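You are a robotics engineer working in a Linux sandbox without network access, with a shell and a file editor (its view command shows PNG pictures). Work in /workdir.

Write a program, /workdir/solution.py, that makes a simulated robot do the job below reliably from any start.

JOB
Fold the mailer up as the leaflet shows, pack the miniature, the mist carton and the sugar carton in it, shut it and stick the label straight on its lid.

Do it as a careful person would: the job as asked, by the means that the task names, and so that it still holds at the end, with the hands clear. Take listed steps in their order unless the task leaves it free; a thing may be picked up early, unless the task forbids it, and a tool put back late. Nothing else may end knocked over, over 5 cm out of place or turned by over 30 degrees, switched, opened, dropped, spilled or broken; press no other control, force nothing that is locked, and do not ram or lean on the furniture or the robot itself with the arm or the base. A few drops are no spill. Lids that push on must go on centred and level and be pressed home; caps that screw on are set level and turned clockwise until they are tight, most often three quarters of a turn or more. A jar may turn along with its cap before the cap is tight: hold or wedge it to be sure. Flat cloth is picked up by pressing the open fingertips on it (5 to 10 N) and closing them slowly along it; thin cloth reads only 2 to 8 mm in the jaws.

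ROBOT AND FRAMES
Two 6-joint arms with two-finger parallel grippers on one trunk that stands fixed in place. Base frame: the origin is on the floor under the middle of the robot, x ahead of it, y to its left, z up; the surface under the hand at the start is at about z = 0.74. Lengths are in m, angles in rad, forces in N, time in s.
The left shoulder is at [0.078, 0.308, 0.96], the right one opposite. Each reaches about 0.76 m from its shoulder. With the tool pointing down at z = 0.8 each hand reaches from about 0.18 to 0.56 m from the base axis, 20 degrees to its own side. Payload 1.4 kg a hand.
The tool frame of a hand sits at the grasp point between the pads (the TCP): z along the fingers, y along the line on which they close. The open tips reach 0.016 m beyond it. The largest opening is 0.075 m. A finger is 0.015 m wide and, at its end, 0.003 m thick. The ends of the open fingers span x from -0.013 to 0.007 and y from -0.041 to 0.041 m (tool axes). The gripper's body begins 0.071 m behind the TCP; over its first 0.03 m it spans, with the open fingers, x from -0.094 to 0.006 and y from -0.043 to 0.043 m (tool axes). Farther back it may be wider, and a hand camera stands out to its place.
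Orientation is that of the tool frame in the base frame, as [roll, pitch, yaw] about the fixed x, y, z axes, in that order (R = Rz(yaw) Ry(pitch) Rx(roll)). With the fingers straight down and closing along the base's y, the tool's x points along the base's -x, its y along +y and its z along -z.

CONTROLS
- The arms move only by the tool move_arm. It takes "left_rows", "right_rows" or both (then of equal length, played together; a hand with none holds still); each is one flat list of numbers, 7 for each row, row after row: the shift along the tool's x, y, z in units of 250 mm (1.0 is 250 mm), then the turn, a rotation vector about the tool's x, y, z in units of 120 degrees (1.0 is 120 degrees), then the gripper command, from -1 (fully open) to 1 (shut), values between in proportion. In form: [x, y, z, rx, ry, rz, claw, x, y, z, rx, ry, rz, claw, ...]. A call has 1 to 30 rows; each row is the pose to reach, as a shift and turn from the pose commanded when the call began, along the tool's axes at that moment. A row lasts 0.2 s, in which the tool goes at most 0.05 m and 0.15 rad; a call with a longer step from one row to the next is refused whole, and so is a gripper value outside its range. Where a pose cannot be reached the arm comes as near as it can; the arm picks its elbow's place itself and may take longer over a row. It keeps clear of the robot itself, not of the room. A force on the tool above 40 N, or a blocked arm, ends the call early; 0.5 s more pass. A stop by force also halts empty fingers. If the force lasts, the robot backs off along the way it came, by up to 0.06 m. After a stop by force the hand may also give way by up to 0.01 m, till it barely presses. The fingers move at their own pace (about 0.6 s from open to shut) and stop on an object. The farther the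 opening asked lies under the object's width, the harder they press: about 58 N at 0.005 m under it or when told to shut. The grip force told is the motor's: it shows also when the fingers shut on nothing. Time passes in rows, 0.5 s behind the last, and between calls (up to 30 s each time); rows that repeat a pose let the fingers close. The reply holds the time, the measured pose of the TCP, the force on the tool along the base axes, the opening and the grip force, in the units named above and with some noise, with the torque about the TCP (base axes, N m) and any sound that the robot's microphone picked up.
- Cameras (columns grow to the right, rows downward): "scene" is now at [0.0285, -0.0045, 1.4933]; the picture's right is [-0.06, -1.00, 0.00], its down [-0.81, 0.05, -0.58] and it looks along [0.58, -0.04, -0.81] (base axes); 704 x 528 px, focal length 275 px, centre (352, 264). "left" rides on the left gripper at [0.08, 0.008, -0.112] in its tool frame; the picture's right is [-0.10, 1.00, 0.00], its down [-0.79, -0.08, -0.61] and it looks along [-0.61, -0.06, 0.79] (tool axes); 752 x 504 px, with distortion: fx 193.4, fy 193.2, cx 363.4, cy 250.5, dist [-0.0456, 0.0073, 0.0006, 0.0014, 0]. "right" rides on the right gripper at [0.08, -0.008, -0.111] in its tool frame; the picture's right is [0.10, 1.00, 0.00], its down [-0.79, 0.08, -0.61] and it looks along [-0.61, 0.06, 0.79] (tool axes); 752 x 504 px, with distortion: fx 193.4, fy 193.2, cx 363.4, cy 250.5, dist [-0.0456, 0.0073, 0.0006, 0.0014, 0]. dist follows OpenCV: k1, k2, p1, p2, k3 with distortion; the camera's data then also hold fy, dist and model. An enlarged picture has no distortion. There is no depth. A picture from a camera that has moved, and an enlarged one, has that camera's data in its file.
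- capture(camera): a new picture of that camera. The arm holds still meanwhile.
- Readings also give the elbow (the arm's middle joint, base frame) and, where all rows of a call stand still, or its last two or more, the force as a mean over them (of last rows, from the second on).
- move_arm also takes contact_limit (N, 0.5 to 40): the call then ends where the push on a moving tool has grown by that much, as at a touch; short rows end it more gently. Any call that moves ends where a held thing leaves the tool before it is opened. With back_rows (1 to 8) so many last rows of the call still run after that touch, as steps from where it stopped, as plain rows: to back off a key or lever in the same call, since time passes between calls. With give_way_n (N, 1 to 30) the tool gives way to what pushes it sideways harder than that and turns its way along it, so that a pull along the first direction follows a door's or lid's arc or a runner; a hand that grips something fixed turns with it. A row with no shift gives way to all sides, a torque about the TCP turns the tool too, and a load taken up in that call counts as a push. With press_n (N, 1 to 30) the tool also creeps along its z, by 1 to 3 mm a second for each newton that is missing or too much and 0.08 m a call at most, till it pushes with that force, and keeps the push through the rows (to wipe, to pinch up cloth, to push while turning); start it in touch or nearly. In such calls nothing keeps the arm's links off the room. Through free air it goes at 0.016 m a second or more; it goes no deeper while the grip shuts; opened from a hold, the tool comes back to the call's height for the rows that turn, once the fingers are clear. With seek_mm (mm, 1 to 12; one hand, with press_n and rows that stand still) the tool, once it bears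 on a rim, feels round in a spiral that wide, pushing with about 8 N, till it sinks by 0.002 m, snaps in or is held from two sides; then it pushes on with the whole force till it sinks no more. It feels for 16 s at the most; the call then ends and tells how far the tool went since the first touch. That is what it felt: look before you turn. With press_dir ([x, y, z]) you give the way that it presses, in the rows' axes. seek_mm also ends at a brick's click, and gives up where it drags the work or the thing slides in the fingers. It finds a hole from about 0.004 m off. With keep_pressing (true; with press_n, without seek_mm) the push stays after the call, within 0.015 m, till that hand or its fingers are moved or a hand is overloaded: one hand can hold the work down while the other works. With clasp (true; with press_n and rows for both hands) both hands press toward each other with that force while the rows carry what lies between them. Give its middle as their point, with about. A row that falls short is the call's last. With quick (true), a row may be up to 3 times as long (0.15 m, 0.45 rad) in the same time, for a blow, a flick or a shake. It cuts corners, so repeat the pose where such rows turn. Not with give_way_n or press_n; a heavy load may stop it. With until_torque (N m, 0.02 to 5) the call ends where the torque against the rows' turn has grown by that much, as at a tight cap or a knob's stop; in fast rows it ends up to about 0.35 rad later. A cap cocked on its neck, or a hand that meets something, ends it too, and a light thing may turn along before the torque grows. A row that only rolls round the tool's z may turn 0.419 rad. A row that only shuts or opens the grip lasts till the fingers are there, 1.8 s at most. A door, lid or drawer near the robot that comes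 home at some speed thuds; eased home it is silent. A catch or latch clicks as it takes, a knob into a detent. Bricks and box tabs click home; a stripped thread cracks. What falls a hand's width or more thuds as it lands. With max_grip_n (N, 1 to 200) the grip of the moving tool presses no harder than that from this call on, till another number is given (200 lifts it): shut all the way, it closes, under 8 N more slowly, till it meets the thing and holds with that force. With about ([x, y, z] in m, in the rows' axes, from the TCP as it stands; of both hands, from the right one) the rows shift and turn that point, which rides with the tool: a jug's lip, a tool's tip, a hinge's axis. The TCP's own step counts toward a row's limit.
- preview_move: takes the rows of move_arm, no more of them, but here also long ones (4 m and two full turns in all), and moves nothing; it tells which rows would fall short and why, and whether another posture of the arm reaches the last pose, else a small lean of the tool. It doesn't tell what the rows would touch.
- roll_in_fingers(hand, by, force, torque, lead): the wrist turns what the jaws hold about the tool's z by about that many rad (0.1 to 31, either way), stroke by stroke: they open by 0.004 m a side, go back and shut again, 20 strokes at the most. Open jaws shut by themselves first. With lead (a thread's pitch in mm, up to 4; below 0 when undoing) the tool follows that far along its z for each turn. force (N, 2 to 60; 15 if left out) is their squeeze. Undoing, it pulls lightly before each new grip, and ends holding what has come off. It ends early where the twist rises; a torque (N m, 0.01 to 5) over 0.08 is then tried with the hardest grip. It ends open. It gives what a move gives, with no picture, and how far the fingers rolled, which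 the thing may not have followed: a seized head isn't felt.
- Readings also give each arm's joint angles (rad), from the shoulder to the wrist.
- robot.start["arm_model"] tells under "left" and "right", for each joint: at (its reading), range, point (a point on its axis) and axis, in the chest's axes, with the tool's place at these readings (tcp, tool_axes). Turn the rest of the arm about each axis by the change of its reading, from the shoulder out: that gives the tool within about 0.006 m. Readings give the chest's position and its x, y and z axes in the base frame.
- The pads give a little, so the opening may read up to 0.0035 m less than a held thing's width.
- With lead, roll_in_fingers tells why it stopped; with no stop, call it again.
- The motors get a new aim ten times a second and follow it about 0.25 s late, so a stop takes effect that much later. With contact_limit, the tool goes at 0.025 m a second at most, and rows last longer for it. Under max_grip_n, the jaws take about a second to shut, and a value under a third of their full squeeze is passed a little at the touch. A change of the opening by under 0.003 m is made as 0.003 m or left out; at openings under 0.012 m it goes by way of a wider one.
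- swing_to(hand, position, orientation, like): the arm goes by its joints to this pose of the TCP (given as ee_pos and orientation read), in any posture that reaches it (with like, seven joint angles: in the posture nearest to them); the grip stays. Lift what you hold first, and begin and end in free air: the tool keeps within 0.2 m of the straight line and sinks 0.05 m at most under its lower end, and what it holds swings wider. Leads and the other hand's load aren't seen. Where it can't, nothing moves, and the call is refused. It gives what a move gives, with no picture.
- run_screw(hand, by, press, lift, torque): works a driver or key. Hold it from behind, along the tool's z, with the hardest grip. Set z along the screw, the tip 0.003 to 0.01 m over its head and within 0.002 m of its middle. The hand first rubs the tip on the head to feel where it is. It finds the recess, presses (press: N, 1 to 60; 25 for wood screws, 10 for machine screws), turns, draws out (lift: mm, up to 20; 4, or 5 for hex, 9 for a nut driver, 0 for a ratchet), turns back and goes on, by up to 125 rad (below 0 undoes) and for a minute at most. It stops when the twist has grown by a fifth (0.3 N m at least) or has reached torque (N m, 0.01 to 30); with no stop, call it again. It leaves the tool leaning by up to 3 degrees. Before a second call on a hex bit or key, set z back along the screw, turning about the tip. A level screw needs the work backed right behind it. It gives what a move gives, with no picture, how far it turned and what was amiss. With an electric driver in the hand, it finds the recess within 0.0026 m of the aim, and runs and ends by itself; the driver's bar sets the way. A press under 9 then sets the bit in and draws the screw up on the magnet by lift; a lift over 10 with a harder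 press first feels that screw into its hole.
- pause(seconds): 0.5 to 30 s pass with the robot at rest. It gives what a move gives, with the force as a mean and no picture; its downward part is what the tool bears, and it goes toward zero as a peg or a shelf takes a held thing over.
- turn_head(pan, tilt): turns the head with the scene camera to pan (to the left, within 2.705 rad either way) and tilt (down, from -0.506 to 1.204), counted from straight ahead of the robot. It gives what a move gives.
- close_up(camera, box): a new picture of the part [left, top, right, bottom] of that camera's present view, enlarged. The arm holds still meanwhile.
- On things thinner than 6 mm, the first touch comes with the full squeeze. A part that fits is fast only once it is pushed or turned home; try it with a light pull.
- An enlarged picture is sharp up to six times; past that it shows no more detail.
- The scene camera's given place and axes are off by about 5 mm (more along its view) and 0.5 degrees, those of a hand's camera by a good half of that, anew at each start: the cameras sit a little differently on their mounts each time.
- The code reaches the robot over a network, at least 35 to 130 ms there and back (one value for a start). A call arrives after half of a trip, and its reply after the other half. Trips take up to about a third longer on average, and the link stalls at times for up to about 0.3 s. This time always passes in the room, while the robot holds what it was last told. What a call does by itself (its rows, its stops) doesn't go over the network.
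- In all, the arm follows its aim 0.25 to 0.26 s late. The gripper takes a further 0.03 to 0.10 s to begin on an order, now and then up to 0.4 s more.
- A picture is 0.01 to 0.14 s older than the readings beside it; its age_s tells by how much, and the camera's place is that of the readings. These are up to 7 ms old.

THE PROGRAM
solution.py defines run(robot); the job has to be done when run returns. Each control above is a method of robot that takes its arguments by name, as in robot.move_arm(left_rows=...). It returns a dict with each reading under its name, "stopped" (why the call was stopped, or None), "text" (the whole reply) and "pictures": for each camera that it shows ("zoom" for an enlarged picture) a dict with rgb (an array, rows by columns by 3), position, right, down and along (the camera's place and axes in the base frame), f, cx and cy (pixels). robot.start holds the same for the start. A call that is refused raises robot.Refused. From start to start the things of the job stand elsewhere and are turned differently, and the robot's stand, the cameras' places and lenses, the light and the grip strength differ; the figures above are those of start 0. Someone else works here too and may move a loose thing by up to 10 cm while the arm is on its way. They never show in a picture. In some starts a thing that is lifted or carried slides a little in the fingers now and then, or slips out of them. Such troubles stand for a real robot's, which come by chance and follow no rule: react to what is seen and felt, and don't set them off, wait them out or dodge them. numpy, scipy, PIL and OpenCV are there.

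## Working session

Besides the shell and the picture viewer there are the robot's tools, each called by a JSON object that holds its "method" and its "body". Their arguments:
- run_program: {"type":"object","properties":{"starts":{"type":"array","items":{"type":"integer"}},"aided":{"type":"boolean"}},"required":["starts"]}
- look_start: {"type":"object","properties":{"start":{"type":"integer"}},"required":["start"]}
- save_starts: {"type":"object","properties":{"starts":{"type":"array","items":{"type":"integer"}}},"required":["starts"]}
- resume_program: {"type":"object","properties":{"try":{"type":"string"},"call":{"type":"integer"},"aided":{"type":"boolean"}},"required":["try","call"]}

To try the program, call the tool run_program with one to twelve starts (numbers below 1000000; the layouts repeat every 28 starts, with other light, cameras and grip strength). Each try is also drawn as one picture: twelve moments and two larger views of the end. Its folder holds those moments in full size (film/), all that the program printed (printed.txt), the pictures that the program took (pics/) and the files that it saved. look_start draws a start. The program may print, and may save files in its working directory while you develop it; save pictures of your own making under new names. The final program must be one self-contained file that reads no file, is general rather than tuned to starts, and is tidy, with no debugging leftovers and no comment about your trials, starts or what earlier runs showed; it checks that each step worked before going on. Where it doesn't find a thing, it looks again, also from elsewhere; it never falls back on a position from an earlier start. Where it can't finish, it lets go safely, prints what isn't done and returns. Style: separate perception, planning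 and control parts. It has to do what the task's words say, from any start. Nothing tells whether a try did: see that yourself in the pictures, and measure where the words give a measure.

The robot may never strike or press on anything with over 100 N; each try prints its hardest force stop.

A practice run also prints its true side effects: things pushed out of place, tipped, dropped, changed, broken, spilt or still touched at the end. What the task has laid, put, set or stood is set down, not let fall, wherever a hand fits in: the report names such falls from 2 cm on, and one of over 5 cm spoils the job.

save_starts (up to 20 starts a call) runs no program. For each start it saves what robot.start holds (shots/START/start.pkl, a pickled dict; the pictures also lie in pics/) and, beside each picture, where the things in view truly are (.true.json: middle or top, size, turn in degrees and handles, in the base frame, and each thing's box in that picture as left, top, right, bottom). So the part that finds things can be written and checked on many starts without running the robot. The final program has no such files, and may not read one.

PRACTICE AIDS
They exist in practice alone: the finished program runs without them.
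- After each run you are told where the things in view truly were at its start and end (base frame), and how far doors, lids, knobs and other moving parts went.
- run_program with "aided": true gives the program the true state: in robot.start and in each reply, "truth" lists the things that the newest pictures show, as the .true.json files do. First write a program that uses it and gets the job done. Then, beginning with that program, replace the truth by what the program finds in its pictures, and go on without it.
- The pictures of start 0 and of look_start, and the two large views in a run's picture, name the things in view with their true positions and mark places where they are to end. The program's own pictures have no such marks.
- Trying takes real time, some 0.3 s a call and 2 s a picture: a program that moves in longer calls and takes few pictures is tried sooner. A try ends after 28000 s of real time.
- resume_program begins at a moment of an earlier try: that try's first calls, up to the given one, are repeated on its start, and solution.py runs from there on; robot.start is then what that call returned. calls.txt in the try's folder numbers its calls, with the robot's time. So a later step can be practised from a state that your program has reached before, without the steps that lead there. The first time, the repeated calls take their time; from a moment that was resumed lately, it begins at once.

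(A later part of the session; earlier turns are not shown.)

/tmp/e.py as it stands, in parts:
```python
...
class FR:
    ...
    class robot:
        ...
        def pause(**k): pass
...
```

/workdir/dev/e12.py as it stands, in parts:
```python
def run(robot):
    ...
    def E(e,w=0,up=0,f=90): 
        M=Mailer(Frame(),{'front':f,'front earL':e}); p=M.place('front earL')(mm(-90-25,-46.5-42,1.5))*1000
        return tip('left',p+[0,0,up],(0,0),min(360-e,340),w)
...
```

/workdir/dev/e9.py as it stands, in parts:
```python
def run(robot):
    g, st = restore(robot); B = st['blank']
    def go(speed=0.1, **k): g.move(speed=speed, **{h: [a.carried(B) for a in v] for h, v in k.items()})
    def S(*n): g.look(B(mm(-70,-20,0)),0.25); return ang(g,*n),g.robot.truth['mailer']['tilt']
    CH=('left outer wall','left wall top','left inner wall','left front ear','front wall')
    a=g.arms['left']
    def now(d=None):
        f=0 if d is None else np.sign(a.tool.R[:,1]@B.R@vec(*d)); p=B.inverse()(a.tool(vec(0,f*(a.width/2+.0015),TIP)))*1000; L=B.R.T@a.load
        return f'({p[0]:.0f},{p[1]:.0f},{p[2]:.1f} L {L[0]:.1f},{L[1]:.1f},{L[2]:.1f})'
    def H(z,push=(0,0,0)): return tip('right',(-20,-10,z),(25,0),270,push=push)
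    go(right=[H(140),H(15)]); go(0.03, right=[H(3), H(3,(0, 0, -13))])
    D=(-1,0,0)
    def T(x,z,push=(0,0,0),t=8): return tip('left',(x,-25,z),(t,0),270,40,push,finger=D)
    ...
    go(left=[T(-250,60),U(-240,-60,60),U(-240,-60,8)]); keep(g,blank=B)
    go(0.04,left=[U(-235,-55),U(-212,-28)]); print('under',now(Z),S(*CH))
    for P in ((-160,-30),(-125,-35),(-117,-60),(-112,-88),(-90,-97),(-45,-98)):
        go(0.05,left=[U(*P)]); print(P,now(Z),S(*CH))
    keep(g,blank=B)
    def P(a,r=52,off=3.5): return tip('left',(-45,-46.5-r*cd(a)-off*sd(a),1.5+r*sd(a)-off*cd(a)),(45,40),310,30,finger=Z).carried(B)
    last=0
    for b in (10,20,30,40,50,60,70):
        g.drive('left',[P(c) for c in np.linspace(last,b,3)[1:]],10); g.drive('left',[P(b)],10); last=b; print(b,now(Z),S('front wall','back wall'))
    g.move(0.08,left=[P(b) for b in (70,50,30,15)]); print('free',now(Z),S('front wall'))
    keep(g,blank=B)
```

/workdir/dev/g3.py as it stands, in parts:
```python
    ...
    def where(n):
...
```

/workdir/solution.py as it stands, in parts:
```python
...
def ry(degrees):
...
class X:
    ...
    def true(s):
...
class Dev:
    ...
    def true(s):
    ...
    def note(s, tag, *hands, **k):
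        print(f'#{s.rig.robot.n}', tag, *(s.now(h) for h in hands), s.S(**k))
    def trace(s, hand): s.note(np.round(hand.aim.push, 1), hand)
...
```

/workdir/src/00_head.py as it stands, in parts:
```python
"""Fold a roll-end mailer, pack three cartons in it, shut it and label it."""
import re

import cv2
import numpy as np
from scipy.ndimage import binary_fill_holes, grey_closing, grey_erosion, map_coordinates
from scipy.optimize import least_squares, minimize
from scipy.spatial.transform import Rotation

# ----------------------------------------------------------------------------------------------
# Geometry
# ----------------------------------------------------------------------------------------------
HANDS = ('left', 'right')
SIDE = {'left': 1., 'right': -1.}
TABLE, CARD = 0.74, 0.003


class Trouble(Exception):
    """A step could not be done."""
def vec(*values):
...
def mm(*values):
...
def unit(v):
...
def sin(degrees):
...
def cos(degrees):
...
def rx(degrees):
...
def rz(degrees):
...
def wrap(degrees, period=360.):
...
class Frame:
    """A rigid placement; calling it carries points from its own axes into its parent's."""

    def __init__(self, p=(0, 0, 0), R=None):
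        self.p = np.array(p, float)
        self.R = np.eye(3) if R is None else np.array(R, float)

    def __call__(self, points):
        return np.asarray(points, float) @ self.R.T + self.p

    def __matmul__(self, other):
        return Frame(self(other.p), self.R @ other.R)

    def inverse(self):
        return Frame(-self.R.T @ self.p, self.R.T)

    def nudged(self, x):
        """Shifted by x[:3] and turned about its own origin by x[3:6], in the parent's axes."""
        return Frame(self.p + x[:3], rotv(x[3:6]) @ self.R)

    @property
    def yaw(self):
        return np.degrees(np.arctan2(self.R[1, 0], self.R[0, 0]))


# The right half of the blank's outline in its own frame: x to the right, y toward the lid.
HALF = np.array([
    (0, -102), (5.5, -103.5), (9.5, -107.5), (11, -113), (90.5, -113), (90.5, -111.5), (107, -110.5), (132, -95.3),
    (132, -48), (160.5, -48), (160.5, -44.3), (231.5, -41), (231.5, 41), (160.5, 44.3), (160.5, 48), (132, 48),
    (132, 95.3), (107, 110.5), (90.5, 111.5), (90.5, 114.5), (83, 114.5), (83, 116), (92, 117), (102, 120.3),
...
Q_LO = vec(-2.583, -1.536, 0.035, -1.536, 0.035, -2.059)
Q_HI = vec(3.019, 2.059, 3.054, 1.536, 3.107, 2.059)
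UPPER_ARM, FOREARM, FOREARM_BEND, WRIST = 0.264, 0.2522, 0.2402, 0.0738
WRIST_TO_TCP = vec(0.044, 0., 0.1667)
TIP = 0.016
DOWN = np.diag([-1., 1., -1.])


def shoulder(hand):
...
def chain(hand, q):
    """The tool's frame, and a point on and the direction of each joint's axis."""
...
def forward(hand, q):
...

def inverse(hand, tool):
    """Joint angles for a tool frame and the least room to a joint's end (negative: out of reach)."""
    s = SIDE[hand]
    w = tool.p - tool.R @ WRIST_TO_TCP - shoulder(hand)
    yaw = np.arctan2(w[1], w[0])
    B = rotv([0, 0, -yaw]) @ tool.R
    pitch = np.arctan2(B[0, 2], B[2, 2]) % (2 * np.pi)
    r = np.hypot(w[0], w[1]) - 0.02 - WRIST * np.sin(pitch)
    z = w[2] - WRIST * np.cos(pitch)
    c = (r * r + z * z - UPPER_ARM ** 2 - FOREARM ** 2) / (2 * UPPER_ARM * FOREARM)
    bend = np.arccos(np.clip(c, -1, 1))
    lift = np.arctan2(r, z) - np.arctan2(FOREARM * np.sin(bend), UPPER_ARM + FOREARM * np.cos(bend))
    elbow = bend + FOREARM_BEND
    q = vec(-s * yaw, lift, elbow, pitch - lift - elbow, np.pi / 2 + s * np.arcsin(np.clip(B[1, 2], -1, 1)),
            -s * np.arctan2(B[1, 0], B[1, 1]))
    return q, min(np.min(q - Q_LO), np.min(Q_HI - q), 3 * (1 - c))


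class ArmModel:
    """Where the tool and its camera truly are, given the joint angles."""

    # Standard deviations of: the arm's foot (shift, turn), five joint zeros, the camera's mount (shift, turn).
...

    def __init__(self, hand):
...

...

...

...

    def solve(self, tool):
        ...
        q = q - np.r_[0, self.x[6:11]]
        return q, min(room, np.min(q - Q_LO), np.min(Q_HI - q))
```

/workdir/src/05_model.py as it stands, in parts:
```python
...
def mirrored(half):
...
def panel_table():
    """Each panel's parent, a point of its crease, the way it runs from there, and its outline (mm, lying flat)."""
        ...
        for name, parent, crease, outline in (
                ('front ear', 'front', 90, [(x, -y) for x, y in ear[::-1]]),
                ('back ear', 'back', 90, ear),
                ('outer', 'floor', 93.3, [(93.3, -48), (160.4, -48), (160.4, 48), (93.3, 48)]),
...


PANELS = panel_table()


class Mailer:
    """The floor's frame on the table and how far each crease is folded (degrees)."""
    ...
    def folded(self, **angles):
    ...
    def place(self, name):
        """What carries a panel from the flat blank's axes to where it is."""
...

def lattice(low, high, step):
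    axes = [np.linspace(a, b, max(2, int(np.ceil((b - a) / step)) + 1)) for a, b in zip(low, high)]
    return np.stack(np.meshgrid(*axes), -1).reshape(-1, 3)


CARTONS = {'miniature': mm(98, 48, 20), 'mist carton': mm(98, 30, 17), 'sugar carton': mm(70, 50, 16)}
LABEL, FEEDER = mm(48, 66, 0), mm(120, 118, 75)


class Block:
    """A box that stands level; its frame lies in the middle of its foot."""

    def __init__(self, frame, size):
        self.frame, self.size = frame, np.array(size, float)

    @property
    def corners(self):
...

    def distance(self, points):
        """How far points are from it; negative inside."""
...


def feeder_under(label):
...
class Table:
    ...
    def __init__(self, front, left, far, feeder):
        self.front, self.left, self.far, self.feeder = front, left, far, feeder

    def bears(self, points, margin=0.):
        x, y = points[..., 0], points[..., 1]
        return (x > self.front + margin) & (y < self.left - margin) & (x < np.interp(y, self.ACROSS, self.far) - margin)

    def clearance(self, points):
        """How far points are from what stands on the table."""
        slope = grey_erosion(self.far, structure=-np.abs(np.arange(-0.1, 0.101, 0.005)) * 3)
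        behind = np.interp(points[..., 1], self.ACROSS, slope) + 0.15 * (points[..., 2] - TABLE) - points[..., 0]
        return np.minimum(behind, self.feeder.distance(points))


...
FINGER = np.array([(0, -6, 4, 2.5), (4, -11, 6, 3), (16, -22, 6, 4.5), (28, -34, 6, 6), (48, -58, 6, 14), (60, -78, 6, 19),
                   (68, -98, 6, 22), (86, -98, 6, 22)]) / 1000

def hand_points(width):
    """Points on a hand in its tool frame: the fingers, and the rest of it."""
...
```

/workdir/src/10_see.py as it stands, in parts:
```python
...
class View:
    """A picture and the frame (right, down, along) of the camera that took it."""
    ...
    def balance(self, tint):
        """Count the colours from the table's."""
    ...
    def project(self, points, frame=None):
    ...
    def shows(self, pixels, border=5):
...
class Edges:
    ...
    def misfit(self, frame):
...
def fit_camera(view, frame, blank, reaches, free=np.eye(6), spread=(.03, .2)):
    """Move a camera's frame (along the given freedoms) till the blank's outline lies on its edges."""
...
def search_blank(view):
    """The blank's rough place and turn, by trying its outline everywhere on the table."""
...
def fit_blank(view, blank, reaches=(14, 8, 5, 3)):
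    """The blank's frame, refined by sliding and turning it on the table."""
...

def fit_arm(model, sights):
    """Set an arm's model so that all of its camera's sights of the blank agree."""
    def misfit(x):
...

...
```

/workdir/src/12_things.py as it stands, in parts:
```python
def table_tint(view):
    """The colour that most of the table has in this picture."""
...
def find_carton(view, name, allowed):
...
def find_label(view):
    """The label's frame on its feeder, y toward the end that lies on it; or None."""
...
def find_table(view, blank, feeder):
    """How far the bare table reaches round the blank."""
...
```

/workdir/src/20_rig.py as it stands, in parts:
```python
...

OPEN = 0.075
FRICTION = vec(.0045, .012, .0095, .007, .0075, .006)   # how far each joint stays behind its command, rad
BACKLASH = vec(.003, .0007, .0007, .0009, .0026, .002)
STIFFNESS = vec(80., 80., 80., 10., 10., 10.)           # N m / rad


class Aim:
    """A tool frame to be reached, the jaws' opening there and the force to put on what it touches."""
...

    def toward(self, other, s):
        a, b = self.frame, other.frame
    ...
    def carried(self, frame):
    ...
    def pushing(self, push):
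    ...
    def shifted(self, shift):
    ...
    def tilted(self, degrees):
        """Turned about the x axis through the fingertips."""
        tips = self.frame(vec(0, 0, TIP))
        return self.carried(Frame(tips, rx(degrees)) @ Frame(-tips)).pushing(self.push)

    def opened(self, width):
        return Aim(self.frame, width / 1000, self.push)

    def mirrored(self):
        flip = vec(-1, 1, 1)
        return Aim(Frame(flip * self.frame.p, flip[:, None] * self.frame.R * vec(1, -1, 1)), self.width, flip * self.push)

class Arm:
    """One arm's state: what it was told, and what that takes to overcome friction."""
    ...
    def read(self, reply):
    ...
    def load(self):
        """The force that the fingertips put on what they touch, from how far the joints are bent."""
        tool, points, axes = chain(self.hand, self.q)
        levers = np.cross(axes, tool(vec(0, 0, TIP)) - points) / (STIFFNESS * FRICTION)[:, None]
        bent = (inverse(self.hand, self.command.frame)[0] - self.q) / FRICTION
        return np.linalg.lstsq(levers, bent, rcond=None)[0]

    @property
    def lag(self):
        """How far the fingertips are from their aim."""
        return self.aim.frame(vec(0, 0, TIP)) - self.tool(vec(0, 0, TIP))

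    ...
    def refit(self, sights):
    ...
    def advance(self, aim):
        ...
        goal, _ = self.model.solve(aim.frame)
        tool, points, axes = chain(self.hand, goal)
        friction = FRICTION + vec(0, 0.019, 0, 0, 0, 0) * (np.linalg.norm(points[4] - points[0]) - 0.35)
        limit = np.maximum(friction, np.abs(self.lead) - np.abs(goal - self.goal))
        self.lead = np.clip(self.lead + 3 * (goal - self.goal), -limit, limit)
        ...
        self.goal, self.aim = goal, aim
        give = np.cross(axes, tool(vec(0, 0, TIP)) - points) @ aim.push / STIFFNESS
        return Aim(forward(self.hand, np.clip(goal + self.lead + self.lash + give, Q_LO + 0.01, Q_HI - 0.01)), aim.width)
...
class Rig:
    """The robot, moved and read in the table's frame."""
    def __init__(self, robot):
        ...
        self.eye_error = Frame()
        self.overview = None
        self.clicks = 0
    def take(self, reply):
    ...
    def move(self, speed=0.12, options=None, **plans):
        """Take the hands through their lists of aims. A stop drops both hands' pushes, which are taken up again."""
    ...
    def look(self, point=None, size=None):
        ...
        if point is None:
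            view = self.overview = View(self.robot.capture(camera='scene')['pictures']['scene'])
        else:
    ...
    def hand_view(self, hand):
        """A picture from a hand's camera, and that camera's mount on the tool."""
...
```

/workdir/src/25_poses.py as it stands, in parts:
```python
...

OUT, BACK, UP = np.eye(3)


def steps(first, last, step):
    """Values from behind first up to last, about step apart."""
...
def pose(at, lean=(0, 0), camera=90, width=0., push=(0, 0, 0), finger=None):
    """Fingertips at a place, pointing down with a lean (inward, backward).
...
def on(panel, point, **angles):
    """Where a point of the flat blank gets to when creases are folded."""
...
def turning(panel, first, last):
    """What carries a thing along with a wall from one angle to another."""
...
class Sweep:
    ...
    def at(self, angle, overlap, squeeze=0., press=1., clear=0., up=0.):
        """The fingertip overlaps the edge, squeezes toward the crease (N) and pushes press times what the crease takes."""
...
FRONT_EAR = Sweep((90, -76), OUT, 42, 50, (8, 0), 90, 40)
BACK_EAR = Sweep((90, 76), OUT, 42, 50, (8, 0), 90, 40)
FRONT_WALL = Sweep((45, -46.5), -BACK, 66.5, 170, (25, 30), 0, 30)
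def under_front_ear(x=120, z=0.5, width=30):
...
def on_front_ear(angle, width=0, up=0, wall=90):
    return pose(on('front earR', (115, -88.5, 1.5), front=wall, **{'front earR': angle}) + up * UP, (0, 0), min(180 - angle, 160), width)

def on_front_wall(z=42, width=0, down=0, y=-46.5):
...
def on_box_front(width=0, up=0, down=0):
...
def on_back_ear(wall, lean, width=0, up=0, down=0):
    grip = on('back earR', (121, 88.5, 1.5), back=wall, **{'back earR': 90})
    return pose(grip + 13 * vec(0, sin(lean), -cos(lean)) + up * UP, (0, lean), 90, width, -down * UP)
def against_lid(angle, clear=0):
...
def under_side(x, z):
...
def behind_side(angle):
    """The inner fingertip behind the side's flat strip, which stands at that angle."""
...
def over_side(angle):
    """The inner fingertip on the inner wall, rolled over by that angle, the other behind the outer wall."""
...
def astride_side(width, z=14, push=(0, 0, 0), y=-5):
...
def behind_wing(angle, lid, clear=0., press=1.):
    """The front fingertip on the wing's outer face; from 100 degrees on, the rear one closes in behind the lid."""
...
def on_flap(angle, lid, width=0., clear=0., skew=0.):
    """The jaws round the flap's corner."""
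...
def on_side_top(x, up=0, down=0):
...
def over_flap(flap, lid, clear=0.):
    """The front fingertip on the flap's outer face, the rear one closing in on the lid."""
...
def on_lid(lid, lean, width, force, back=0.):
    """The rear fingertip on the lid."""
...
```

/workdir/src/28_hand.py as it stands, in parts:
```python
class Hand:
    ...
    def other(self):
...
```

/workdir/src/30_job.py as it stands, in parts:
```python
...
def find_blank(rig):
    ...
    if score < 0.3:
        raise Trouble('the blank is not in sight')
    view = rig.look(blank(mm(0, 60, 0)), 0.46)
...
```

```bash
cd /workdir && cp -r src /tmp/src_ctx6 && git init -q 2>/dev/null; python - <<'EOF'
import re,os
s=open('src/00_head.py').read()
s=s.replace('''import re

import cv2
import numpy as np
from scipy.ndimage import binary_fill_holes, grey_closing, grey_erosion, map_coordinates
from scipy.optimize import least_squares, minimize
''','''import re
from functools import lru_cache, partial
from itertools import product

import cv2
import numpy as np
from scipy.ndimage import binary_fill_holes, grey_closing, grey_erosion, map_coordinates
from scipy.optimize import least_squares, minimize
from scipy.spatial import ConvexHull, cKDTree
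''')
s=s.replace('''    """A rigid placement; calling it carries points from its own axes into its parent's."""''','''    """A rigid placement, or a row of them; calling it carries points from its own axes into its parent's."""''')
s=s.replace('''        return np.asarray(points, float) @ self.R.T + self.p

    def __matmul__(self, other):
        return Frame(self(other.p), self.R @ other.R)
''','''        return np.asarray(points, float) @ np.swapaxes(self.R, -1, -2) + (self.p if self.p.ndim == 1 else self.p[:, None])

    def __matmul__(self, other):
        return Frame(self.p + (self.R @ other.p[..., None])[..., 0], self.R @ other.R)

    def __getitem__(self, index):
        return Frame(self.p[index], self.R[index])
''')
s=s.replace('''        return np.degrees(np.arctan2(self.R[1, 0], self.R[0, 0]))
''','''        return np.degrees(np.arctan2(self.R[..., 1, 0], self.R[..., 0, 0]))


def flat(x, y, yaw, z=TABLE):
    """A level frame, or a row of them."""
    x, y, yaw, z = np.broadcast_arrays(x, y, yaw, z)
    return Frame(np.stack([x, y, z], -1), Rotation.from_rotvec(np.radians(yaw)[..., None] * UP).as_matrix())
''')
s=s.replace('''TABLE, CARD = 0.74, 0.003
''','''TABLE, CARD = 0.74, 0.003
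OUT, BACK, UP = np.eye(3)
''')
a=s.index('def inverse(hand, tool):'); b=s.index('class ArmModel:')
s=s[:a]+'''def joint_room(q):
    return np.minimum(q - Q_LO, Q_HI - q).min(-1)


def inverse(hand, tool):
    """Joint angles for a tool frame and the least room to a joint's end (negative: out of reach)."""
    s = SIDE[hand]
    x, y, z = (tool.p - tool.R @ WRIST_TO_TCP - shoulder(hand)).T
    yaw = np.arctan2(y, x)
    rows = tool.R.T.swapaxes(0, 1)
    ahead, aside = np.cos(yaw) * rows[0] + np.sin(yaw) * rows[1], np.cos(yaw) * rows[1] - np.sin(yaw) * rows[0]
    pitch = np.arctan2(ahead[2], rows[2][2]) % (2 * np.pi)
    r, z = np.hypot(x, y) - 0.02 - WRIST * np.sin(pitch), z - WRIST * np.cos(pitch)
    c = (r * r + z * z - UPPER_ARM ** 2 - FOREARM ** 2) / (2 * UPPER_ARM * FOREARM)
    bend = np.arccos(np.clip(c, -1, 1))
    lift = np.arctan2(r, z) - np.arctan2(FOREARM * np.sin(bend), UPPER_ARM + FOREARM * np.cos(bend))
    elbow = bend + FOREARM_BEND
    q = vec(-s * yaw, lift, elbow, pitch - lift - elbow, np.pi / 2 + s * np.arcsin(np.clip(aside[2], -1, 1)),
            -s * np.arctan2(aside[0], aside[1])).T
    return q, np.minimum(joint_room(q), 3 * (1 - c))


def levers(hand, q):
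    """How the fingertips move with each joint."""
    tool, points, axes = chain(hand, q)
    return np.cross(axes, tool(vec(0, 0, TIP)) - points)


'''+s[b:]
s=s.replace("        return q, min(room, np.min(q - Q_LO), np.min(Q_HI - q))","""        return q, np.minimum(room, joint_room(q))

    def parts(self, q, width):
        \"\"\"The arm's links and the pieces of its hand, each as points round a convex body.\"\"\"
        tool, joints, axes = chain(self.hand, q + np.r_[0, self.x[6:11]])
        ends = [*joints[1:5], joints[4] + SIDE[self.hand] * 0.085 * axes[4]]
        links = [(np.linspace(a, b, 8)[:, None] + radius * BALL).reshape(-1, 3)
                 for a, b, radius in zip(ends, ends[1:], (0.04, 0.033, 0.03, 0.03))]
        foot = self.foot(self.x)
        return [foot(link) for link in links] + [foot(tool(piece)) for piece in hand_pieces(round(width * 500))]""")
s=s.replace("DOWN = np.diag([-1., 1., -1.])\n","""OPEN = 0.075
DOWN = np.diag([-1., 1., -1.])
STIFFNESS = vec(80., 80., 80., 10., 10., 10.)   # N m / rad
BALL = np.r_[np.eye(3), -np.eye(3), list(product((-0.577, 0.577), repeat=3))]
""")
open('src/00_head.py','w').write(s)

s=open('src/05_model.py').read()
s=s.replace('''PANELS = panel_table()
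''','''def lattice(low, high, step):
    axes = [np.linspace(a, b, max(2, int(np.ceil((b - a) / step)) + 1) if b > a else 1) for a, b in zip(low, high)]
    return np.stack(np.meshgrid(*axes), -1).reshape(-1, 3)


def filled(polygon, step):
    """Points all over a level polygon."""
    border = np.float32(1000 * polygon[:, :2])
    inside = [p for p in lattice(polygon.min(0), polygon.max(0), step)
              if cv2.pointPolygonTest(border, (1000 * p[0], 1000 * p[1]), True) > -0.1]
    return np.vstack([polygon, inside])


PANELS = panel_table()
PANEL_POINTS = {name: filled(panel[3], 0.009) for name, panel in PANELS.items()}
''')
a=s.index('\n\ndef lattice(low, high, step):\n    axes = [np.linspace(a, b, max(2, int(np.ceil((b - a) / step)) + 1)) for'); b=s.index('\n\nCARTONS =')
s=s[:a]+'''
    @property
    def corners(self):
        return np.vstack([self.outline(name) for name in PANELS])

    @property
    def points(self):
        return np.vstack([self.place(name)(points) for name, points in PANEL_POINTS.items()])
'''+s[b:]
s=s.replace('''    def distance(self, points):''','''    @property
    def points(self):
        return self.frame(lattice(self.size * (-0.5, -0.5, 0), self.size * (0.5, 0.5, 1), 0.009))

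    def distance(self, points):''')
s=s.replace('''        self.front, self.left, self.far, self.feeder = front, left, far, feeder

    def bears(self, points, margin=0.):
        x, y = points[..., 0], points[..., 1]
        return (x > self.front + margin) & (y < self.left - margin) & (x < np.interp(y, self.ACROSS, self.far) - margin)
''','''        self.front, self.left, self.feeder = front, left, feeder
        far = np.where(self.ACROSS < left - 0.02, far, np.interp(left - 0.02, self.ACROSS, far))
        self.far = grey_erosion(far, structure=-3 * np.abs(np.arange(-0.1, 0.101, 0.005)))

    def inside(self, points):
        """How far points lie inside the edges."""
        return np.minimum(points[..., 0] - self.front, self.left - points[..., 1])
''')
s=s.replace('''        slope = grey_erosion(self.far, structure=-np.abs(np.arange(-0.1, 0.101, 0.005)) * 3)
        behind = np.interp(points[..., 1], self.ACROSS, slope) +''','''        behind = np.interp(points[..., 1], self.ACROSS, self.far) +''')
a=s.index('def hand_points(width):')
s=s[:a]+'''@lru_cache(maxsize=None)
def hand_pieces(half_opening):
    """Points on the fingers, the body, the motor, the camera and its stalk in the tool's frame (opening in mm)."""
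    finger = []
    for up in np.r_[0:0.03:0.005, 0.03:0.087:0.008]:
        a, b, thick = (np.interp(up, FINGER[:, 0], FINGER[:, k]) for k in (1, 2, 3))
        finger += [(x, half_opening / 1000 + t, TIP - up) for x in np.linspace(a, b, 2 + int((b - a) / 0.014)) for t in (0, thick)]
    motor = [(-0.044 + 0.03 * cos(a), 0.03 * sin(a), z) for a in range(0, 360, 45) for z in np.arange(-0.2, -0.095, 0.02)]
    return [np.array(finger), finger * vec(1, -1, 1), lattice(mm(-94, -43, -100), mm(6, 43, -71), 0.018), np.array(motor),
            lattice(mm(62, -26, -140), mm(104, 26, -100), 0.02), lattice(mm(-15, -8, -140), mm(75, 8, -125), 0.02)]


@lru_cache(maxsize=None)
def hand_hull(half_opening):
    points = np.vstack(hand_pieces(half_opening))
    return points[ConvexHull(points).vertices]
'''
open('src/05_model.py','w').write(s)

# split the rig: Aim goes to planning
r=open('src/20_rig.py').read()
a=r.index('class Aim:'); b=r.index('class Arm:')
aim=r[a:b]; r=r[:a]+r[b:]
r=r.replace("OPEN = 0.075\n","").replace("STIFFNESS = vec(80., 80., 80., 10., 10., 10.)           # N m / rad\n","")
r=r.replace('''        tool, points, axes = chain(self.hand, self.q)
        levers = np.cross(axes, tool(vec(0, 0, TIP)) - points) / (STIFFNESS * FRICTION)[:, None]
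        bent = (inverse(self.hand, self.command.frame)[0] - self.q) / FRICTION
        return np.linalg.lstsq(levers, bent, rcond=None)[0]
''','''        bent = (inverse(self.hand, self.command.frame)[0] - self.q) / FRICTION
        return np.linalg.lstsq(levers(self.hand, self.q) / (STIFFNESS * FRICTION)[:, None], bent, rcond=None)[0]
''')
r=r.replace("return self.aim.frame(vec(0, 0, TIP)) - self.tool(vec(0, 0, TIP))","return self.aim.tips - self.tool(vec(0, 0, TIP))")
r=r.replace('''        tool, points, axes = chain(self.hand, self.q)
        levers = np.cross(axes, tool(vec(0, 0, TIP)) - points)
        return np.linalg.solve(levers.T @ (levers / STIFFNESS[:, None]), self.lag)
''','''        arms = levers(self.hand, self.q)
        return np.linalg.solve(arms.T @ (arms / STIFFNESS[:, None]), self.lag)

    @property
    def parts(self):
        return self.model.parts(self.true_q, self.width)
''')
r=r.replace('''        tool, points, axes = chain(self.hand, goal)
        friction = FRICTION + vec(0, 0.019, 0, 0, 0, 0) * (np.linalg.norm(points[4] - points[0]) - 0.35)
''','''        joints = chain(self.hand, goal)[1]
        friction = FRICTION + vec(0, 0.019, 0, 0, 0, 0) * (np.linalg.norm(joints[4] - joints[0]) - 0.35)
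''')
r=r.replace("give = np.cross(axes, tool(vec(0, 0, TIP)) - points) @ aim.push / STIFFNESS","give = levers(self.hand, goal) @ aim.push / STIFFNESS")
open('src/30_rig.py','w').write(r); os.remove('src/20_rig.py')
aim=aim.replace('''    def toward(self, other, s):''','''    @property
    def tips(self):
        return self.frame(vec(0, 0, TIP))

    def toward(self, other, s):''').replace('''        tips = self.frame(vec(0, 0, TIP))
        return self.carried(Frame(tips, rx(degrees)) @ Frame(-tips)).pushing(self.push)
''','''        return self.carried(Frame(self.tips, rx(degrees)) @ Frame(-self.tips)).pushing(self.push)
''').replace('''    def opened(self, width):''','''    @property
    def eased(self):
        return Aim(self.frame, self.width)

    def backed(self, distance):
        """Drawn back along the fingers (mm)."""
        return self.shifted(-distance / 1000 * self.frame.R[:, 2])

    def opened(self, width):''').replace('''    def mirrored(self):
        flip''','''    def of(self, hand):
        """The same for either hand: the left one takes the mirror image."""
        if hand == 'right':
            return self
        flip''')
p=open('src/25_poses.py').read()
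p=p.replace("OUT, BACK, UP = np.eye(3)\n\n\n",aim)
p=p.rstrip('\n')+'''


def fingertip(place, lean=(0, 0), camera=90):
    """The shut fingertips on flat card."""
    return pose((*place, 3), lean, camera)


def round_carton(size, lean, width, up=0.):
    """The jaws across a carton, in its frame."""
    return pose((0, 0, max(1000 * size[2] - 10, 6) + up), (lean, 0), 0, width)


def at_label(y, z, tilt, width, skew):
    """The lower fingertip of the right hand, which comes from the label's free end."""
    return pose(vec(0, y, z) + width / 2 * vec(0, cos(tilt), sin(tilt)), (skew, 0), 180, width).tilted(tilt)


def on_shut_lid(x, y, up=0., down=0.):
    return pose((x, y, 70 + up), (35, -15), 0, 0, -down * UP)
'''
open('src/20_poses.py','w').write(p); os.remove('src/25_poses.py')
EOF
cat > src/22_plan.py <<'EOF'


# ----------------------------------------------------------------------------------------------
# Planning: routes for the hands, places for the mailer and the cartons
# ----------------------------------------------------------------------------------------------

PLATFORM = vec(0.15, 0.865)   # the front face and the top of what the arms stand on
PLACES = flat(*np.array(list(product(np.arange(0.34, 0.49, 0.0125), np.arange(-0.16, 0.17, 0.02), range(-130, -55, 10)))).T)


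def parked(hand):
    return Aim(Frame([0.24, 0.52 * SIDE[hand], 1.0], DOWN), OPEN)


def platform_room(points):
    beyond = points[..., [0, 2]] - PLATFORM
    return (np.linalg.norm(np.maximum(beyond, 0), axis=-1) + np.minimum(beyond.max(-1), 0)).min(-1)


def ease(model, aim, frames, table):
    """How much room an arm has for an aim given in these frames: 1 is plenty, 0 is none."""
    hull = hand_hull(round(aim.width * 500))
    rooms = [model.solve(frames @ aim.frame)[1] / 0.15, (table.clearance((frames @ aim.frame)(hull)).min(-1) - 0.006) / 0.025]
    told = aim.frame
    if aim.push.any():
        usual = flat(0.41, 0., -90.) if frames.p.ndim > 1 else frames
        q = inverse(model.hand, usual @ aim.frame)[0]
        told = usual.inverse() @ forward(model.hand, q + levers(model.hand, q) @ usual.R @ aim.push / STIFFNESS)
        rooms.append(model.solve(frames @ told)[1] / 0.1)
    rooms.append((platform_room((model.foot(model.x).inverse() @ frames @ told)(hull)) - 0.008) / 0.025)
    return np.minimum(np.min(rooms, 0), 1.)


def thinned(aims):
    """Those of the aims that differ enough from each other."""
    kept, marks = [], np.zeros((0, 12))
    for aim in aims:
        mark = np.r_[aim.frame(0.1 * np.eye(3)).ravel(), 0.003 * aim.push]
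        if np.all(np.abs(marks - mark).max(1) > 0.012):
            kept, marks = kept + [aim], np.vstack([marks, mark])
    return kept


class Demands:
    """The room that a step takes: the hands' aims and the mailer's shape, in the mailer's frame."""

    def __init__(self, aims, shape, models, table):
        self.aims, self.shape, self.models, self.table = {hand: thinned(aims[hand]) for hand in HANDS}, shape, models, table
        self.corners = shape.corners
        low = [aim.frame(np.vstack(hand_pieces(round(aim.width * 500)))) for hand in HANDS for aim in self.aims[hand]]
        points = np.vstack([shape.points, *low])
        self.footprint = np.unique(np.round(points[points[:, 2] < 0.034] * (100, 100, 0)), axis=0) / 100
        self.costs = self.cost(PLACES)

    def cost(self, frames):
        least = np.minimum(self.table.clearance(frames(self.corners)).min(1) / 0.02,
                           self.table.inside(frames(self.shape.outline('floor'))).min(1) / 0.025)
        least = np.minimum(least, 1.)
        for hand in HANDS:
            for aim in self.aims[hand]:
                left = least > -0.5
                if left.any():
                    least[left] = np.minimum(least[left], ease(self.models[hand], aim, frames[left], self.table))
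        return 6 * (1 - np.maximum(least, -0.5)) ** 3 + 20 * (least < 0)


def plan_places(here, demands):
    """A place for the mailer for each of the coming steps: with room to work, and few moves between them."""
    spots = Frame(np.vstack([PLACES.p, [here.p]]), np.concatenate([PLACES.R, [here.R]]))
    ahead = [np.zeros(len(spots.p))]
    for step in demands[::-1]:
        ahead.insert(0, np.r_[step.costs, step.cost(spots[-1:])] + np.minimum(ahead[0], ahead[0].min() + 1.2))
    places = [here]
    for costs in ahead[:-1]:
        way = np.linalg.norm(spots.p - places[-1].p, axis=1) + np.abs(wrap(spots.yaw - places[-1].yaw)) / 400
        places.append(spots[np.argmin(costs + (way > 1e-6) + 2 * way)])
    return places[1:]


def slide_path(box, target, table):
    """Frames that take the mailer to a place, clear of what stands on the table and never far over its edge."""
    points = Mailer(Frame(), box.angles).points[::4]
    middle, turn = points.mean(0) * (1, 1, 0), wrap(target.yaw - box.frame.yaw)
    first, last = box.frame(middle), target(middle)
    share = np.linspace(0, 1, 4 + int(abs(turn) / 6 + np.linalg.norm(last - first) / 0.02))
    best = (-np.inf, None)
    for bow in [np.zeros(3), *lattice((-0.1, -0.12, 0), (0.1, 0.12, 0), 0.025)]:
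        for angle in [turn] + [turn - 360 * np.sign(turn)] * int(abs(turn) > 120):
            x, y, _ = (first + share[:, None] * (last - first) + np.minimum(4 * np.minimum(share, 1 - share), 1)[:, None] * bow).T
            path = flat(x, y, box.frame.yaw + share * angle) @ Frame(-middle)
            room = np.minimum(table.clearance(path(points)).min(1), np.minimum(x - table.front, x - 0.25) - 0.04)
            score = np.mean(np.minimum(room, 0.015) + 3 * np.minimum(room, 0)) - 0.02 * np.linalg.norm(bow) - abs(angle) * 1e-5
            best = max(best, (score, path), key=lambda pair: pair[0])
    return best[1]


def slide_grip(models, touches, path, table):
    """An aim for each hand, in the mailer's frame, with which they can drag it farthest; and how far that is."""
    options = {}
    for hand in HANDS:
        options[hand] = []
        for aim in (touch.of(hand) for touch in touches):
            room = np.minimum(ease(models[hand], aim, path, table), table.inside(path(aim.tips[None]))[:, 0] / 0.04)
            room[0] = min(room[0], ease(models[hand], aim.backed(30), path[0], table))
            count = np.argmin(np.r_[room > 0.25, False])
            if count > 1:
                options[hand].append((count + 0.45 * room[:count].min(), aim))

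    def merit(pair):
        (a, left), (b, right) = pair
        return min(int(a), int(b)) + (a % 1 + b % 1) + 4 * min(np.linalg.norm(left.tips - right.tips), 0.3)

    for (a, left), (b, right) in sorted(product(*options.values()), key=merit, reverse=True):
        grip, count = {'left': left, 'right': right}, min(int(a), int(b))
        if np.linalg.norm(left.tips - right.tips) > 0.13:
            bodies = ([np.vstack(models[hand].parts(models[hand].solve(path[k] @ aim.frame)[0], aim.width))
                       for hand, aim in grip.items()] for k in (0, count // 2, count - 1))
            if all(cKDTree(one).query(two, distance_upper_bound=0.1)[0].min() > 0.05 for one, two in bodies):
                return grip, count
    raise Trouble('the hands cannot get at the mailer to move it')


class Obstacles:
    """What one arm, with what it carries, has to keep clear of."""

    def __init__(self, model, table, points, other_arm, cargo=np.zeros((0, 3))):
        self.model, self.table, self.cargo = model, table, cargo
        self.things, self.other_arm = cKDTree(points), cKDTree(other_arm)

    def clearance(self, aim):
        q, room = self.model.solve(aim.frame)
        body = np.vstack([*self.model.parts(q, aim.width)[1:], aim.frame(self.cargo)])
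        return min(self.things.query(body, distance_upper_bound=0.03)[0].min() - 0.002, self.table.clearance(body).min(),
                   self.other_arm.query(body, distance_upper_bound=0.06)[0].min() - 0.02, body[:, 2].min() - TABLE,
                   platform_room(body) - 0.005, room)

    def raised(self, aim, way, height):
        """The straight way out of an aim till the fingertips are that high, as far as the arm reaches."""
        line = [aim]
        for distance in steps(0, max(0., TABLE + height - aim.tips[2]) / max(way[2], 0.5), 0.025):
            if self.model.solve(aim.shifted(distance * way).frame)[1] < 0.04:
                break
            line.append(aim.shifted(distance * way))
        return line

    def swing(self, first, last):
        """The way between two aims on which the joints turn evenly."""
        a, b = (self.model.solve(aim.frame)[0] for aim in (first, last))
        return [Aim(self.model.tool(a + s * (b - a)), first.width + s * (last.width - first.width))
                for s in steps(0, 1, 0.085 / max(np.abs(b - a).max(), 0.085))]

    def route(self, start, target):
        """Aims that lead from one to another without a touch."""
        ends = [(aim.tips, self.clearance(aim)) for aim in (start, target)]

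        def spare(aim):
            return self.clearance(aim) - min(0.022, *(room + 0.25 * np.linalg.norm(aim.tips - tips) - 0.004 for tips, room in ends))

        best = (-0.014, None)
        for detour, height, upright in product((False, True), (0, 0.05, 0.09, 0.13, 0.18, 0.24), (True, False)):
            out, into = (self.raised(aim, UP if upright else -aim.frame.R[:, 2], height) for aim in (start, target))
            stops = [out[-1], *[Aim(parked(self.model.hand).frame, start.width)] * detour, into[-1]]
            path = out[1:] + sum(map(self.swing, stops, stops[1:]), []) + into[-2::-1]
            worst = 0.
            for aim in path:
                worst = min(worst, spare(aim))
                if worst <= best[0]:
                    break
            if worst == 0:
                return path
            best = max(best, (worst, path), key=lambda pair: pair[0])
        if best[1] is None:
            raise Trouble(f'the {self.model.hand} hand finds no free way')
        return best[1]


def jaw_room(size):
    return min(75., 1000 * size[1] + 24)


def choose_grasp(obstacles, carton, leans=(0, 10, 20, 30, 38)):
    """The carton's frame, turned the way the hand takes it, and the hand's lean; or None."""
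    best = (0., None)
    for lean, flip in product(leans, (0, 180)):
        frame = carton.frame @ Frame(R=rz(flip))
        aims = [round_carton(carton.size, lean, jaw_room(carton.size), up) for up in (0, 45)]
        room = min(ease(obstacles.model, aim, frame, obstacles.table) for aim in aims)
        if room > 0.2:
            room = min(room, 0.6, obstacles.clearance(aims[0].carried(frame)) / 0.006)
            best = max(best, (room - lean / 300, (frame, lean)), key=lambda pair: pair[0])
    return best[1]


def free_spot(obstacles, carton, lean, busy):
    """Where a carton, held with that lean, can be set down away from the busy part of the table; or None."""
    table, model = obstacles.table, obstacles.model
    spots = flat(*np.array(list(product(np.arange(0.2, 0.6, 0.015), np.arange(0.1, 0.66, 0.015), range(0, 360, 30)))).T)
    outline = lattice(carton.size * (-0.5, -0.5, 0), carton.size * (0.5, 0.5, 0), 0.025)
    spots = spots[np.minimum(table.inside(spots(outline)) - 0.008, table.clearance(spots(outline)) - 0.02).min(1) > 0]
    for aim in (round_carton(carton.size, angle, jaw_room(carton.size), up) for angle in {0, lean} for up in (0, 45)):
        spots = spots[ease(model, aim, spots, table) > 0.35]
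    apart = cKDTree(busy[:, :2]).query(spots(outline)[..., :2], distance_upper_bound=0.045)[0].min(1)
    way = np.linalg.norm(spots.p - carton.frame.p, axis=1) + np.abs(wrap(spots.yaw - carton.frame.yaw)) / 2000
    for k in np.argsort(0.04 * way - np.minimum(apart, 0.04))[:40]:
        if apart[k] > 0.02 and obstacles.clearance(round_carton(carton.size, lean, jaw_room(carton.size)).carried(spots[k])) > 0.004:
            return spots[k]
    return None
EOF
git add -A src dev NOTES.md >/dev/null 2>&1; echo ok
```

```text
ok
```

```bash
cd /workdir && git rm -q --cached src/28_hand.py src/30_job.py src/35_slide.py; rm -f src/28_hand.py src/30_job.py src/35_slide.py
cat > src/32_hand.py <<'EOF'


class Hand:
    """One hand at work. It takes the right hand's poses in the mailer's frame, or its own in a given frame."""

    def __init__(self, job, name, frame=None):
        self.job, self.name, self.frame, self.rig, self.arm = job, name, frame, job.rig, job.rig.arms[name]

    def within(self, frame):
        return Hand(self.job, self.name, frame)

    def placed(self, aim):
        return aim.carried(self.frame) if self.frame else aim.of(self.name).carried(self.job.box.frame)

    @property
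    def aim(self):
        if self.frame:
            return self.arm.aim.carried(self.frame.inverse())
        return self.arm.aim.carried(self.job.box.frame.inverse()).of(self.name)

    @property
    def clicks(self):
        return self.rig.clicks

    def go(self, *aims, speed=0.12, **options):
        self.rig.move(speed, options, **{self.name: [self.placed(aim) for aim in aims]})

    def reach(self, aim):
        """Go to an aim in free air by a way that touches nothing."""
        self.rig.move(0.2, **{self.name: self.job.obstacles(self.name).route(self.arm.aim.eased, self.placed(aim))})

    def follow(self, aims, most, speed=0.05):
        """Go from aim to aim against what resists, adding the push (up to most, N) that the last one lacked."""
        extra = np.zeros(3)
        for aim in map(self.placed, aims):
            self.rig.move(speed, **{self.name: [aim.pushing(aim.push + extra)]})
            extra = extra + 0.8 * self.arm.lacking
            extra *= min(1., most / max(np.linalg.norm(extra), 1e-6))

    def settle(self):
        self.rig.settle(self.name)

    def wait(self, seconds):
        self.rig.take(self.rig.robot.pause(seconds=seconds))

    def park(self):
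        if np.linalg.norm(self.arm.aim.tips - parked(self.name).tips) > 0.02:
            self.within(Frame()).reach(parked(self.name))

    def hover(self, aim):
        """Reach an aim just short of the mailer, and make sure that it is still there."""
        for _ in range(3):
            self.reach(aim)
            self.job.observe()
            if np.linalg.norm(self.aim.tips - aim.tips) < 0.008:
                return
        raise Trouble('the mailer does not stay in its place')

    def press(self, touch, force):
        """Hold the mailer down."""
        self.hover(touch.shifted(0.02 * UP))
        self.go(touch.shifted(0.008 * UP), touch, touch.pushing(-force * UP), speed=0.04)

    def lift_off(self):
        self.go(self.aim.eased, self.aim.eased.shifted(0.02 * UP), speed=0.06)


class StandIn(Hand):
    """Notes the aims that a motion asks of a hand instead of taking them."""

    def __init__(self, job, name):
        self.job, self.name, self.aims = job, name, []

    @property
    def aim(self):
        return self.aims[-1]

    @property
    def clicks(self):
        return len(self.aims)

    def go(self, *aims, **options):
        self.aims += aims

    def follow(self, aims, most, speed=None):
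        self.aims += aims

    def idle(self, *arguments):
        """Nothing to note."""

    reach = hover = go
    settle = wait = park = idle


class Rehearsal:
    """Goes through a step's motions without the robot to find the room that they take."""

    def __init__(self, job, step, box):
        self.box, self.skew = box, job.skew
        hands = [StandIn(self, hand) for hand in HANDS]
        step.motions(*hands)
        self.demands = Demands({hand.name: [aim.of(hand.name) for aim in hand.aims] for hand in hands}, box, job.models, job.table)

    def observe(self, **expected):
        self.box = self.box.folded(**expected)
    def note(self, *a, **k): pass  # DEV
    def keep(self, *a, **k): pass  # DEV
EOF
cat > src/40_fold.py <<'EOF'


# ----------------------------------------------------------------------------------------------
# Control: the motions of folding
# ----------------------------------------------------------------------------------------------

def lift_edge(hand, panel, top):
    """Raise a flat panel by the friction of a fingertip on its edge."""
    hand.reach(panel.at(0, -0.5, press=0, clear=6, up=25))
    hand.go(panel.at(0, -0.5, press=0, clear=6, up=8), speed=0.06)
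    hand.settle()
    hand.go(panel.at(0, -0.5, press=0, clear=6), speed=0.03)
    hand.go(*(panel.at(0, -0.5, squeeze, 0) for squeeze in (0, 1, 5)), speed=0.02)
    hand.job.note('edge', hand)
    hand.go(*(panel.at(angle, -0.5, 5) for angle in steps(0, top, 3)), speed=0.03)
    hand.job.note('lifted', hand)


def fold_back_ear(hand, holder):
    holder.press(fingertip((35, 0), (20, 0)), 20)
    lift_edge(hand, BACK_EAR, 36)
    hand.go(*(BACK_EAR.at(a, np.interp(a, (36, 80), (0, 12)), np.interp(a, (36, 80), (5, 0))) for a in steps(36, 90, 5)), speed=0.04)
    hand.go(*(BACK_EAR.at(a, 12) for a in steps(90, 168, 8)), speed=0.05)
    hand.job.note('168', hand)
    hand.wait(3)
    hand.go(*(BACK_EAR.at(a, 12, press=0) for a in steps(168, 70, 12)), speed=0.08)
    hand.go(hand.aim.shifted(mm(8, 0, 30)))
    hand.park()
    holder.lift_off()


def fold_front_wall(hand, holder):
    """The wall is first raised a little by its ear, so that a finger gets behind it."""
    holder.press(fingertip((45, 20), (22, 0)), 20)
    lift_edge(hand, FRONT_EAR, 42)
    hand.go(FRONT_EAR.at(42, 0, press=0), FRONT_EAR.at(27, 0, press=0), FRONT_EAR.at(17, 0, press=0, clear=15), speed=0.04)
    hand.job.note('ear set', hand)
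    hand.go(under_front_ear(150, 50), under_front_ear(150, 8))
    hand.go(under_front_ear(142, 2), under_front_ear(120, 2), speed=0.04)
    hand.job.note('under', hand)
    clamp = pose(on('front earR', (108, -80, 1.5), **{'front earR': 35}), (55, 0))
    hand.go(clamp.opened(12), clamp, clamp, speed=0.05)
    hand.go(*(clamp.carried(turning('front', 0, a)) for a in steps(0, 33, 6)), speed=0.05)
    hand.job.note('33', hand)
    hand.wait(3)
    loose = clamp.carried(turning('front', 0, 15)).opened(30)
    hand.go(clamp.carried(turning('front', 0, 15)), loose, loose.shifted(mm(45, 0, 35)), speed=0.08)
    hand.job.note('wall set', hand)
    hand.go(FRONT_WALL.at(14, 10, press=0, clear=18, up=60), FRONT_WALL.at(14, 10, press=0, clear=18))
    hand.settle()
    hand.go(FRONT_WALL.at(14, 10, press=0), FRONT_WALL.at(14, 10, 3), speed=0.04)
    hand.go(*(FRONT_WALL.at(a, np.interp(a, (14, 60), (10, 14)), np.interp(a, (14, 60), (3, 0)), np.interp(a, (125, 155), (1, 5)))
              for a in steps(14, 155, 6)), speed=0.05)
    hand.job.note('155', hand)
    hand.wait(8)
    hand.go(FRONT_WALL.at(145, 14), *(FRONT_WALL.at(a, 14, press=0) for a in steps(145, 70, 12)), speed=0.08)
    hand.go(hand.aim.shifted(mm(0, -15, 45)))
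    hand.park()
    holder.lift_off()


def fold_front_ear(hand, holder):
    holder.press(fingertip((140, 0), (5, 0)), 15)
    hand.reach(on_front_ear(0, 44, 55, 85))
    hand.go(on_front_ear(0, 44, 0, 85))
    hand.go(on_front_ear(0, 10, 0, 87), on_front_ear(20), speed=0.06)
    hand.go(*(on_front_ear(a) for a in steps(20, 162, 10)), speed=0.1)
    hand.job.note('162', hand)
    hand.wait(8)
    hand.go(*(on_front_ear(a) for a in steps(162, 90, 15)), on_front_ear(90, 25), on_front_ear(90, 25, 55))
    hand.park()
    holder.lift_off()


def raise_back_wall(hand, holder):
    """Turn the wall up by its ear, in strokes; the hand ends holding it there and pressing the mailer down."""
    holder.hover(on_front_wall(90, 44, y=-50))
    holder.go(on_front_wall(width=44, y=-50))
    holder.go(on_front_wall(width=10), on_front_wall(), on_front_wall(), on_front_wall(down=12), speed=0.05)
    hand.job.observe(front=90)
    hand.reach(on_back_ear(0, 0, 30, 40))
    hand.go(on_back_ear(0, 0, 30))
    wall = 0
    for turn in (60, 58, None):
        hand.go(on_back_ear(wall, 0, 12), on_back_ear(wall, 0), on_back_ear(wall, 0), speed=0.05)
        hand.go(*(on_back_ear(wall + a, a) for a in steps(0, turn or 94 - wall, 6)), speed=0.08)
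        hand.job.note('turned', hand)
        if turn:
            hand.wait(4)
            rest = 0.6 * (wall + turn - 11)
            hand.go(*(on_back_ear(wall + a, a) for a in steps(turn, rest - wall, 8)), on_back_ear(rest, rest - wall, 14), on_back_ear(rest, 0, 14))
            wall = rest
            hand.job.note(f'rest {rest}', hand)
    hand.go(hand.aim.pushing(-20 * UP), speed=0.04)
    holder.go(on_front_wall(), on_front_wall(width=40), speed=0.06)
    holder.go(on_front_wall(90, 40))


def bend_lid_back(hand):
    hand.reach(against_lid(0, 30))
    hand.go(against_lid(0, 4), *(against_lid(a) for a in steps(0, -50, 8)), speed=0.08)
    hand.job.note('lid back', hand)
    hand.wait(3)
    hand.go(*(against_lid(a, 5) for a in steps(-50, -10, 10)), against_lid(0, 25))


def get_under_side(hand, holder, lift):
    """The holder tips the mailer up while the fingers go under the side's flat strip."""
    held = holder.aim
    hand.reach(under_side(255, 50))
    holder.go(held.eased, held.eased.shifted(lift / 1000 * UP), speed=0.06)
    hand.job.note('raised', holder)
    hand.go(under_side(255, 8))
    hand.go(under_side(215, 8), under_side(212, 30), speed=0.05)
    holder.go(held.eased, held, speed=0.06)


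def roll_side(hand):
    """Raise the outer wall, roll the inner one over the ears and press it down till its tab clicks."""
    hand.go(*(behind_side(a) for a in steps(15, 90, 8)), speed=0.08)
    hand.job.note('90', hand)
    hand.go(*(over_side(a) for a in steps(0, 90, 15)), speed=0.05)
    clicks = hand.clicks
    hand.go(*(over_side(a) for a in (105, 120, 135, 150, 160, 170)), speed=0.05)
    hand.job.note(170, hand)
    for width in (7.2, 6.2, 7.8, 5):
        hand.go(astride_side(18, 25), astride_side(18, 38), astride_side(width, 38), astride_side(width, 38), speed=0.04)
        for jaws, z, force in ((width, 30, 12), (width, 20, 21), (12, 20, 21)):
            if hand.clicks == clicks:
                hand.go(astride_side(jaws, z, -force * UP), speed=0.04)
                hand.job.note(force, hand)
        hand.go(astride_side(1000 * hand.aim.width, 25), speed=0.06)
        if hand.clicks > clicks:
            return
    raise Trouble('a side wall does not click home')


def leave_side(hand):
    hand.go(astride_side(20, 36, y=-10), speed=0.06)
    hand.go(astride_side(20, 90, y=-25))
    hand.park()


def fold_first_side(hand, holder):
    raise_back_wall(holder, hand)
    hand.job.observe(back=90)
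    bend_lid_back(hand)
    hand.job.observe(lid=-25)
    get_under_side(hand, holder, 42)
    hand.job.observe(outerL=15)
    roll_side(hand)
    loose = holder.aim.eased.opened(16)
    holder.go(holder.aim.eased, loose, speed=0.05)
    holder.go(loose.shifted(mm(0, -40, 60)))
    hand.job.box = hand.job.box.folded(outerL=90, topL=90, innerL=90)
    holder.park()
    leave_side(hand)


def fold_second_side(hand, holder):
    holder.hover(astride_side(24, 90, y=-25))
    holder.go(astride_side(24, 36, y=-15))
    holder.go(astride_side(0, 36, y=-15), astride_side(0, 36, y=-15), astride_side(0, 36, -10 * UP, y=-15), speed=0.05, max_grip_n=200)
    get_under_side(hand, holder, 35)
    hand.job.observe(outerR=15)
    roll_side(hand)
    hand.job.box = hand.job.box.folded(outerR=90, topR=90, innerR=90)
    leave_side(hand)
    holder.go(holder.aim.eased, speed=0.06)
    leave_side(holder)


def grip_box(hand):
    hand.hover(on_box_front(30, 45))
    hand.go(on_box_front(30))
    hand.go(on_box_front(10), on_box_front(), on_box_front(), on_box_front(down=10), speed=0.06, max_grip_n=200)
    hand.job.observe()


def release_box(hand):
    hand.go(on_box_front(), on_box_front(24), speed=0.06)
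    hand.go(on_box_front(24, 45))


def fold_wing(hand, holder):
    grip_box(holder)
    lid = hand.job.box.angles['lid']
    start = behind_wing(0, lid, 12, 0)
    hand.reach(start.shifted(mm(45, 0, 40)))
    hand.go(start)
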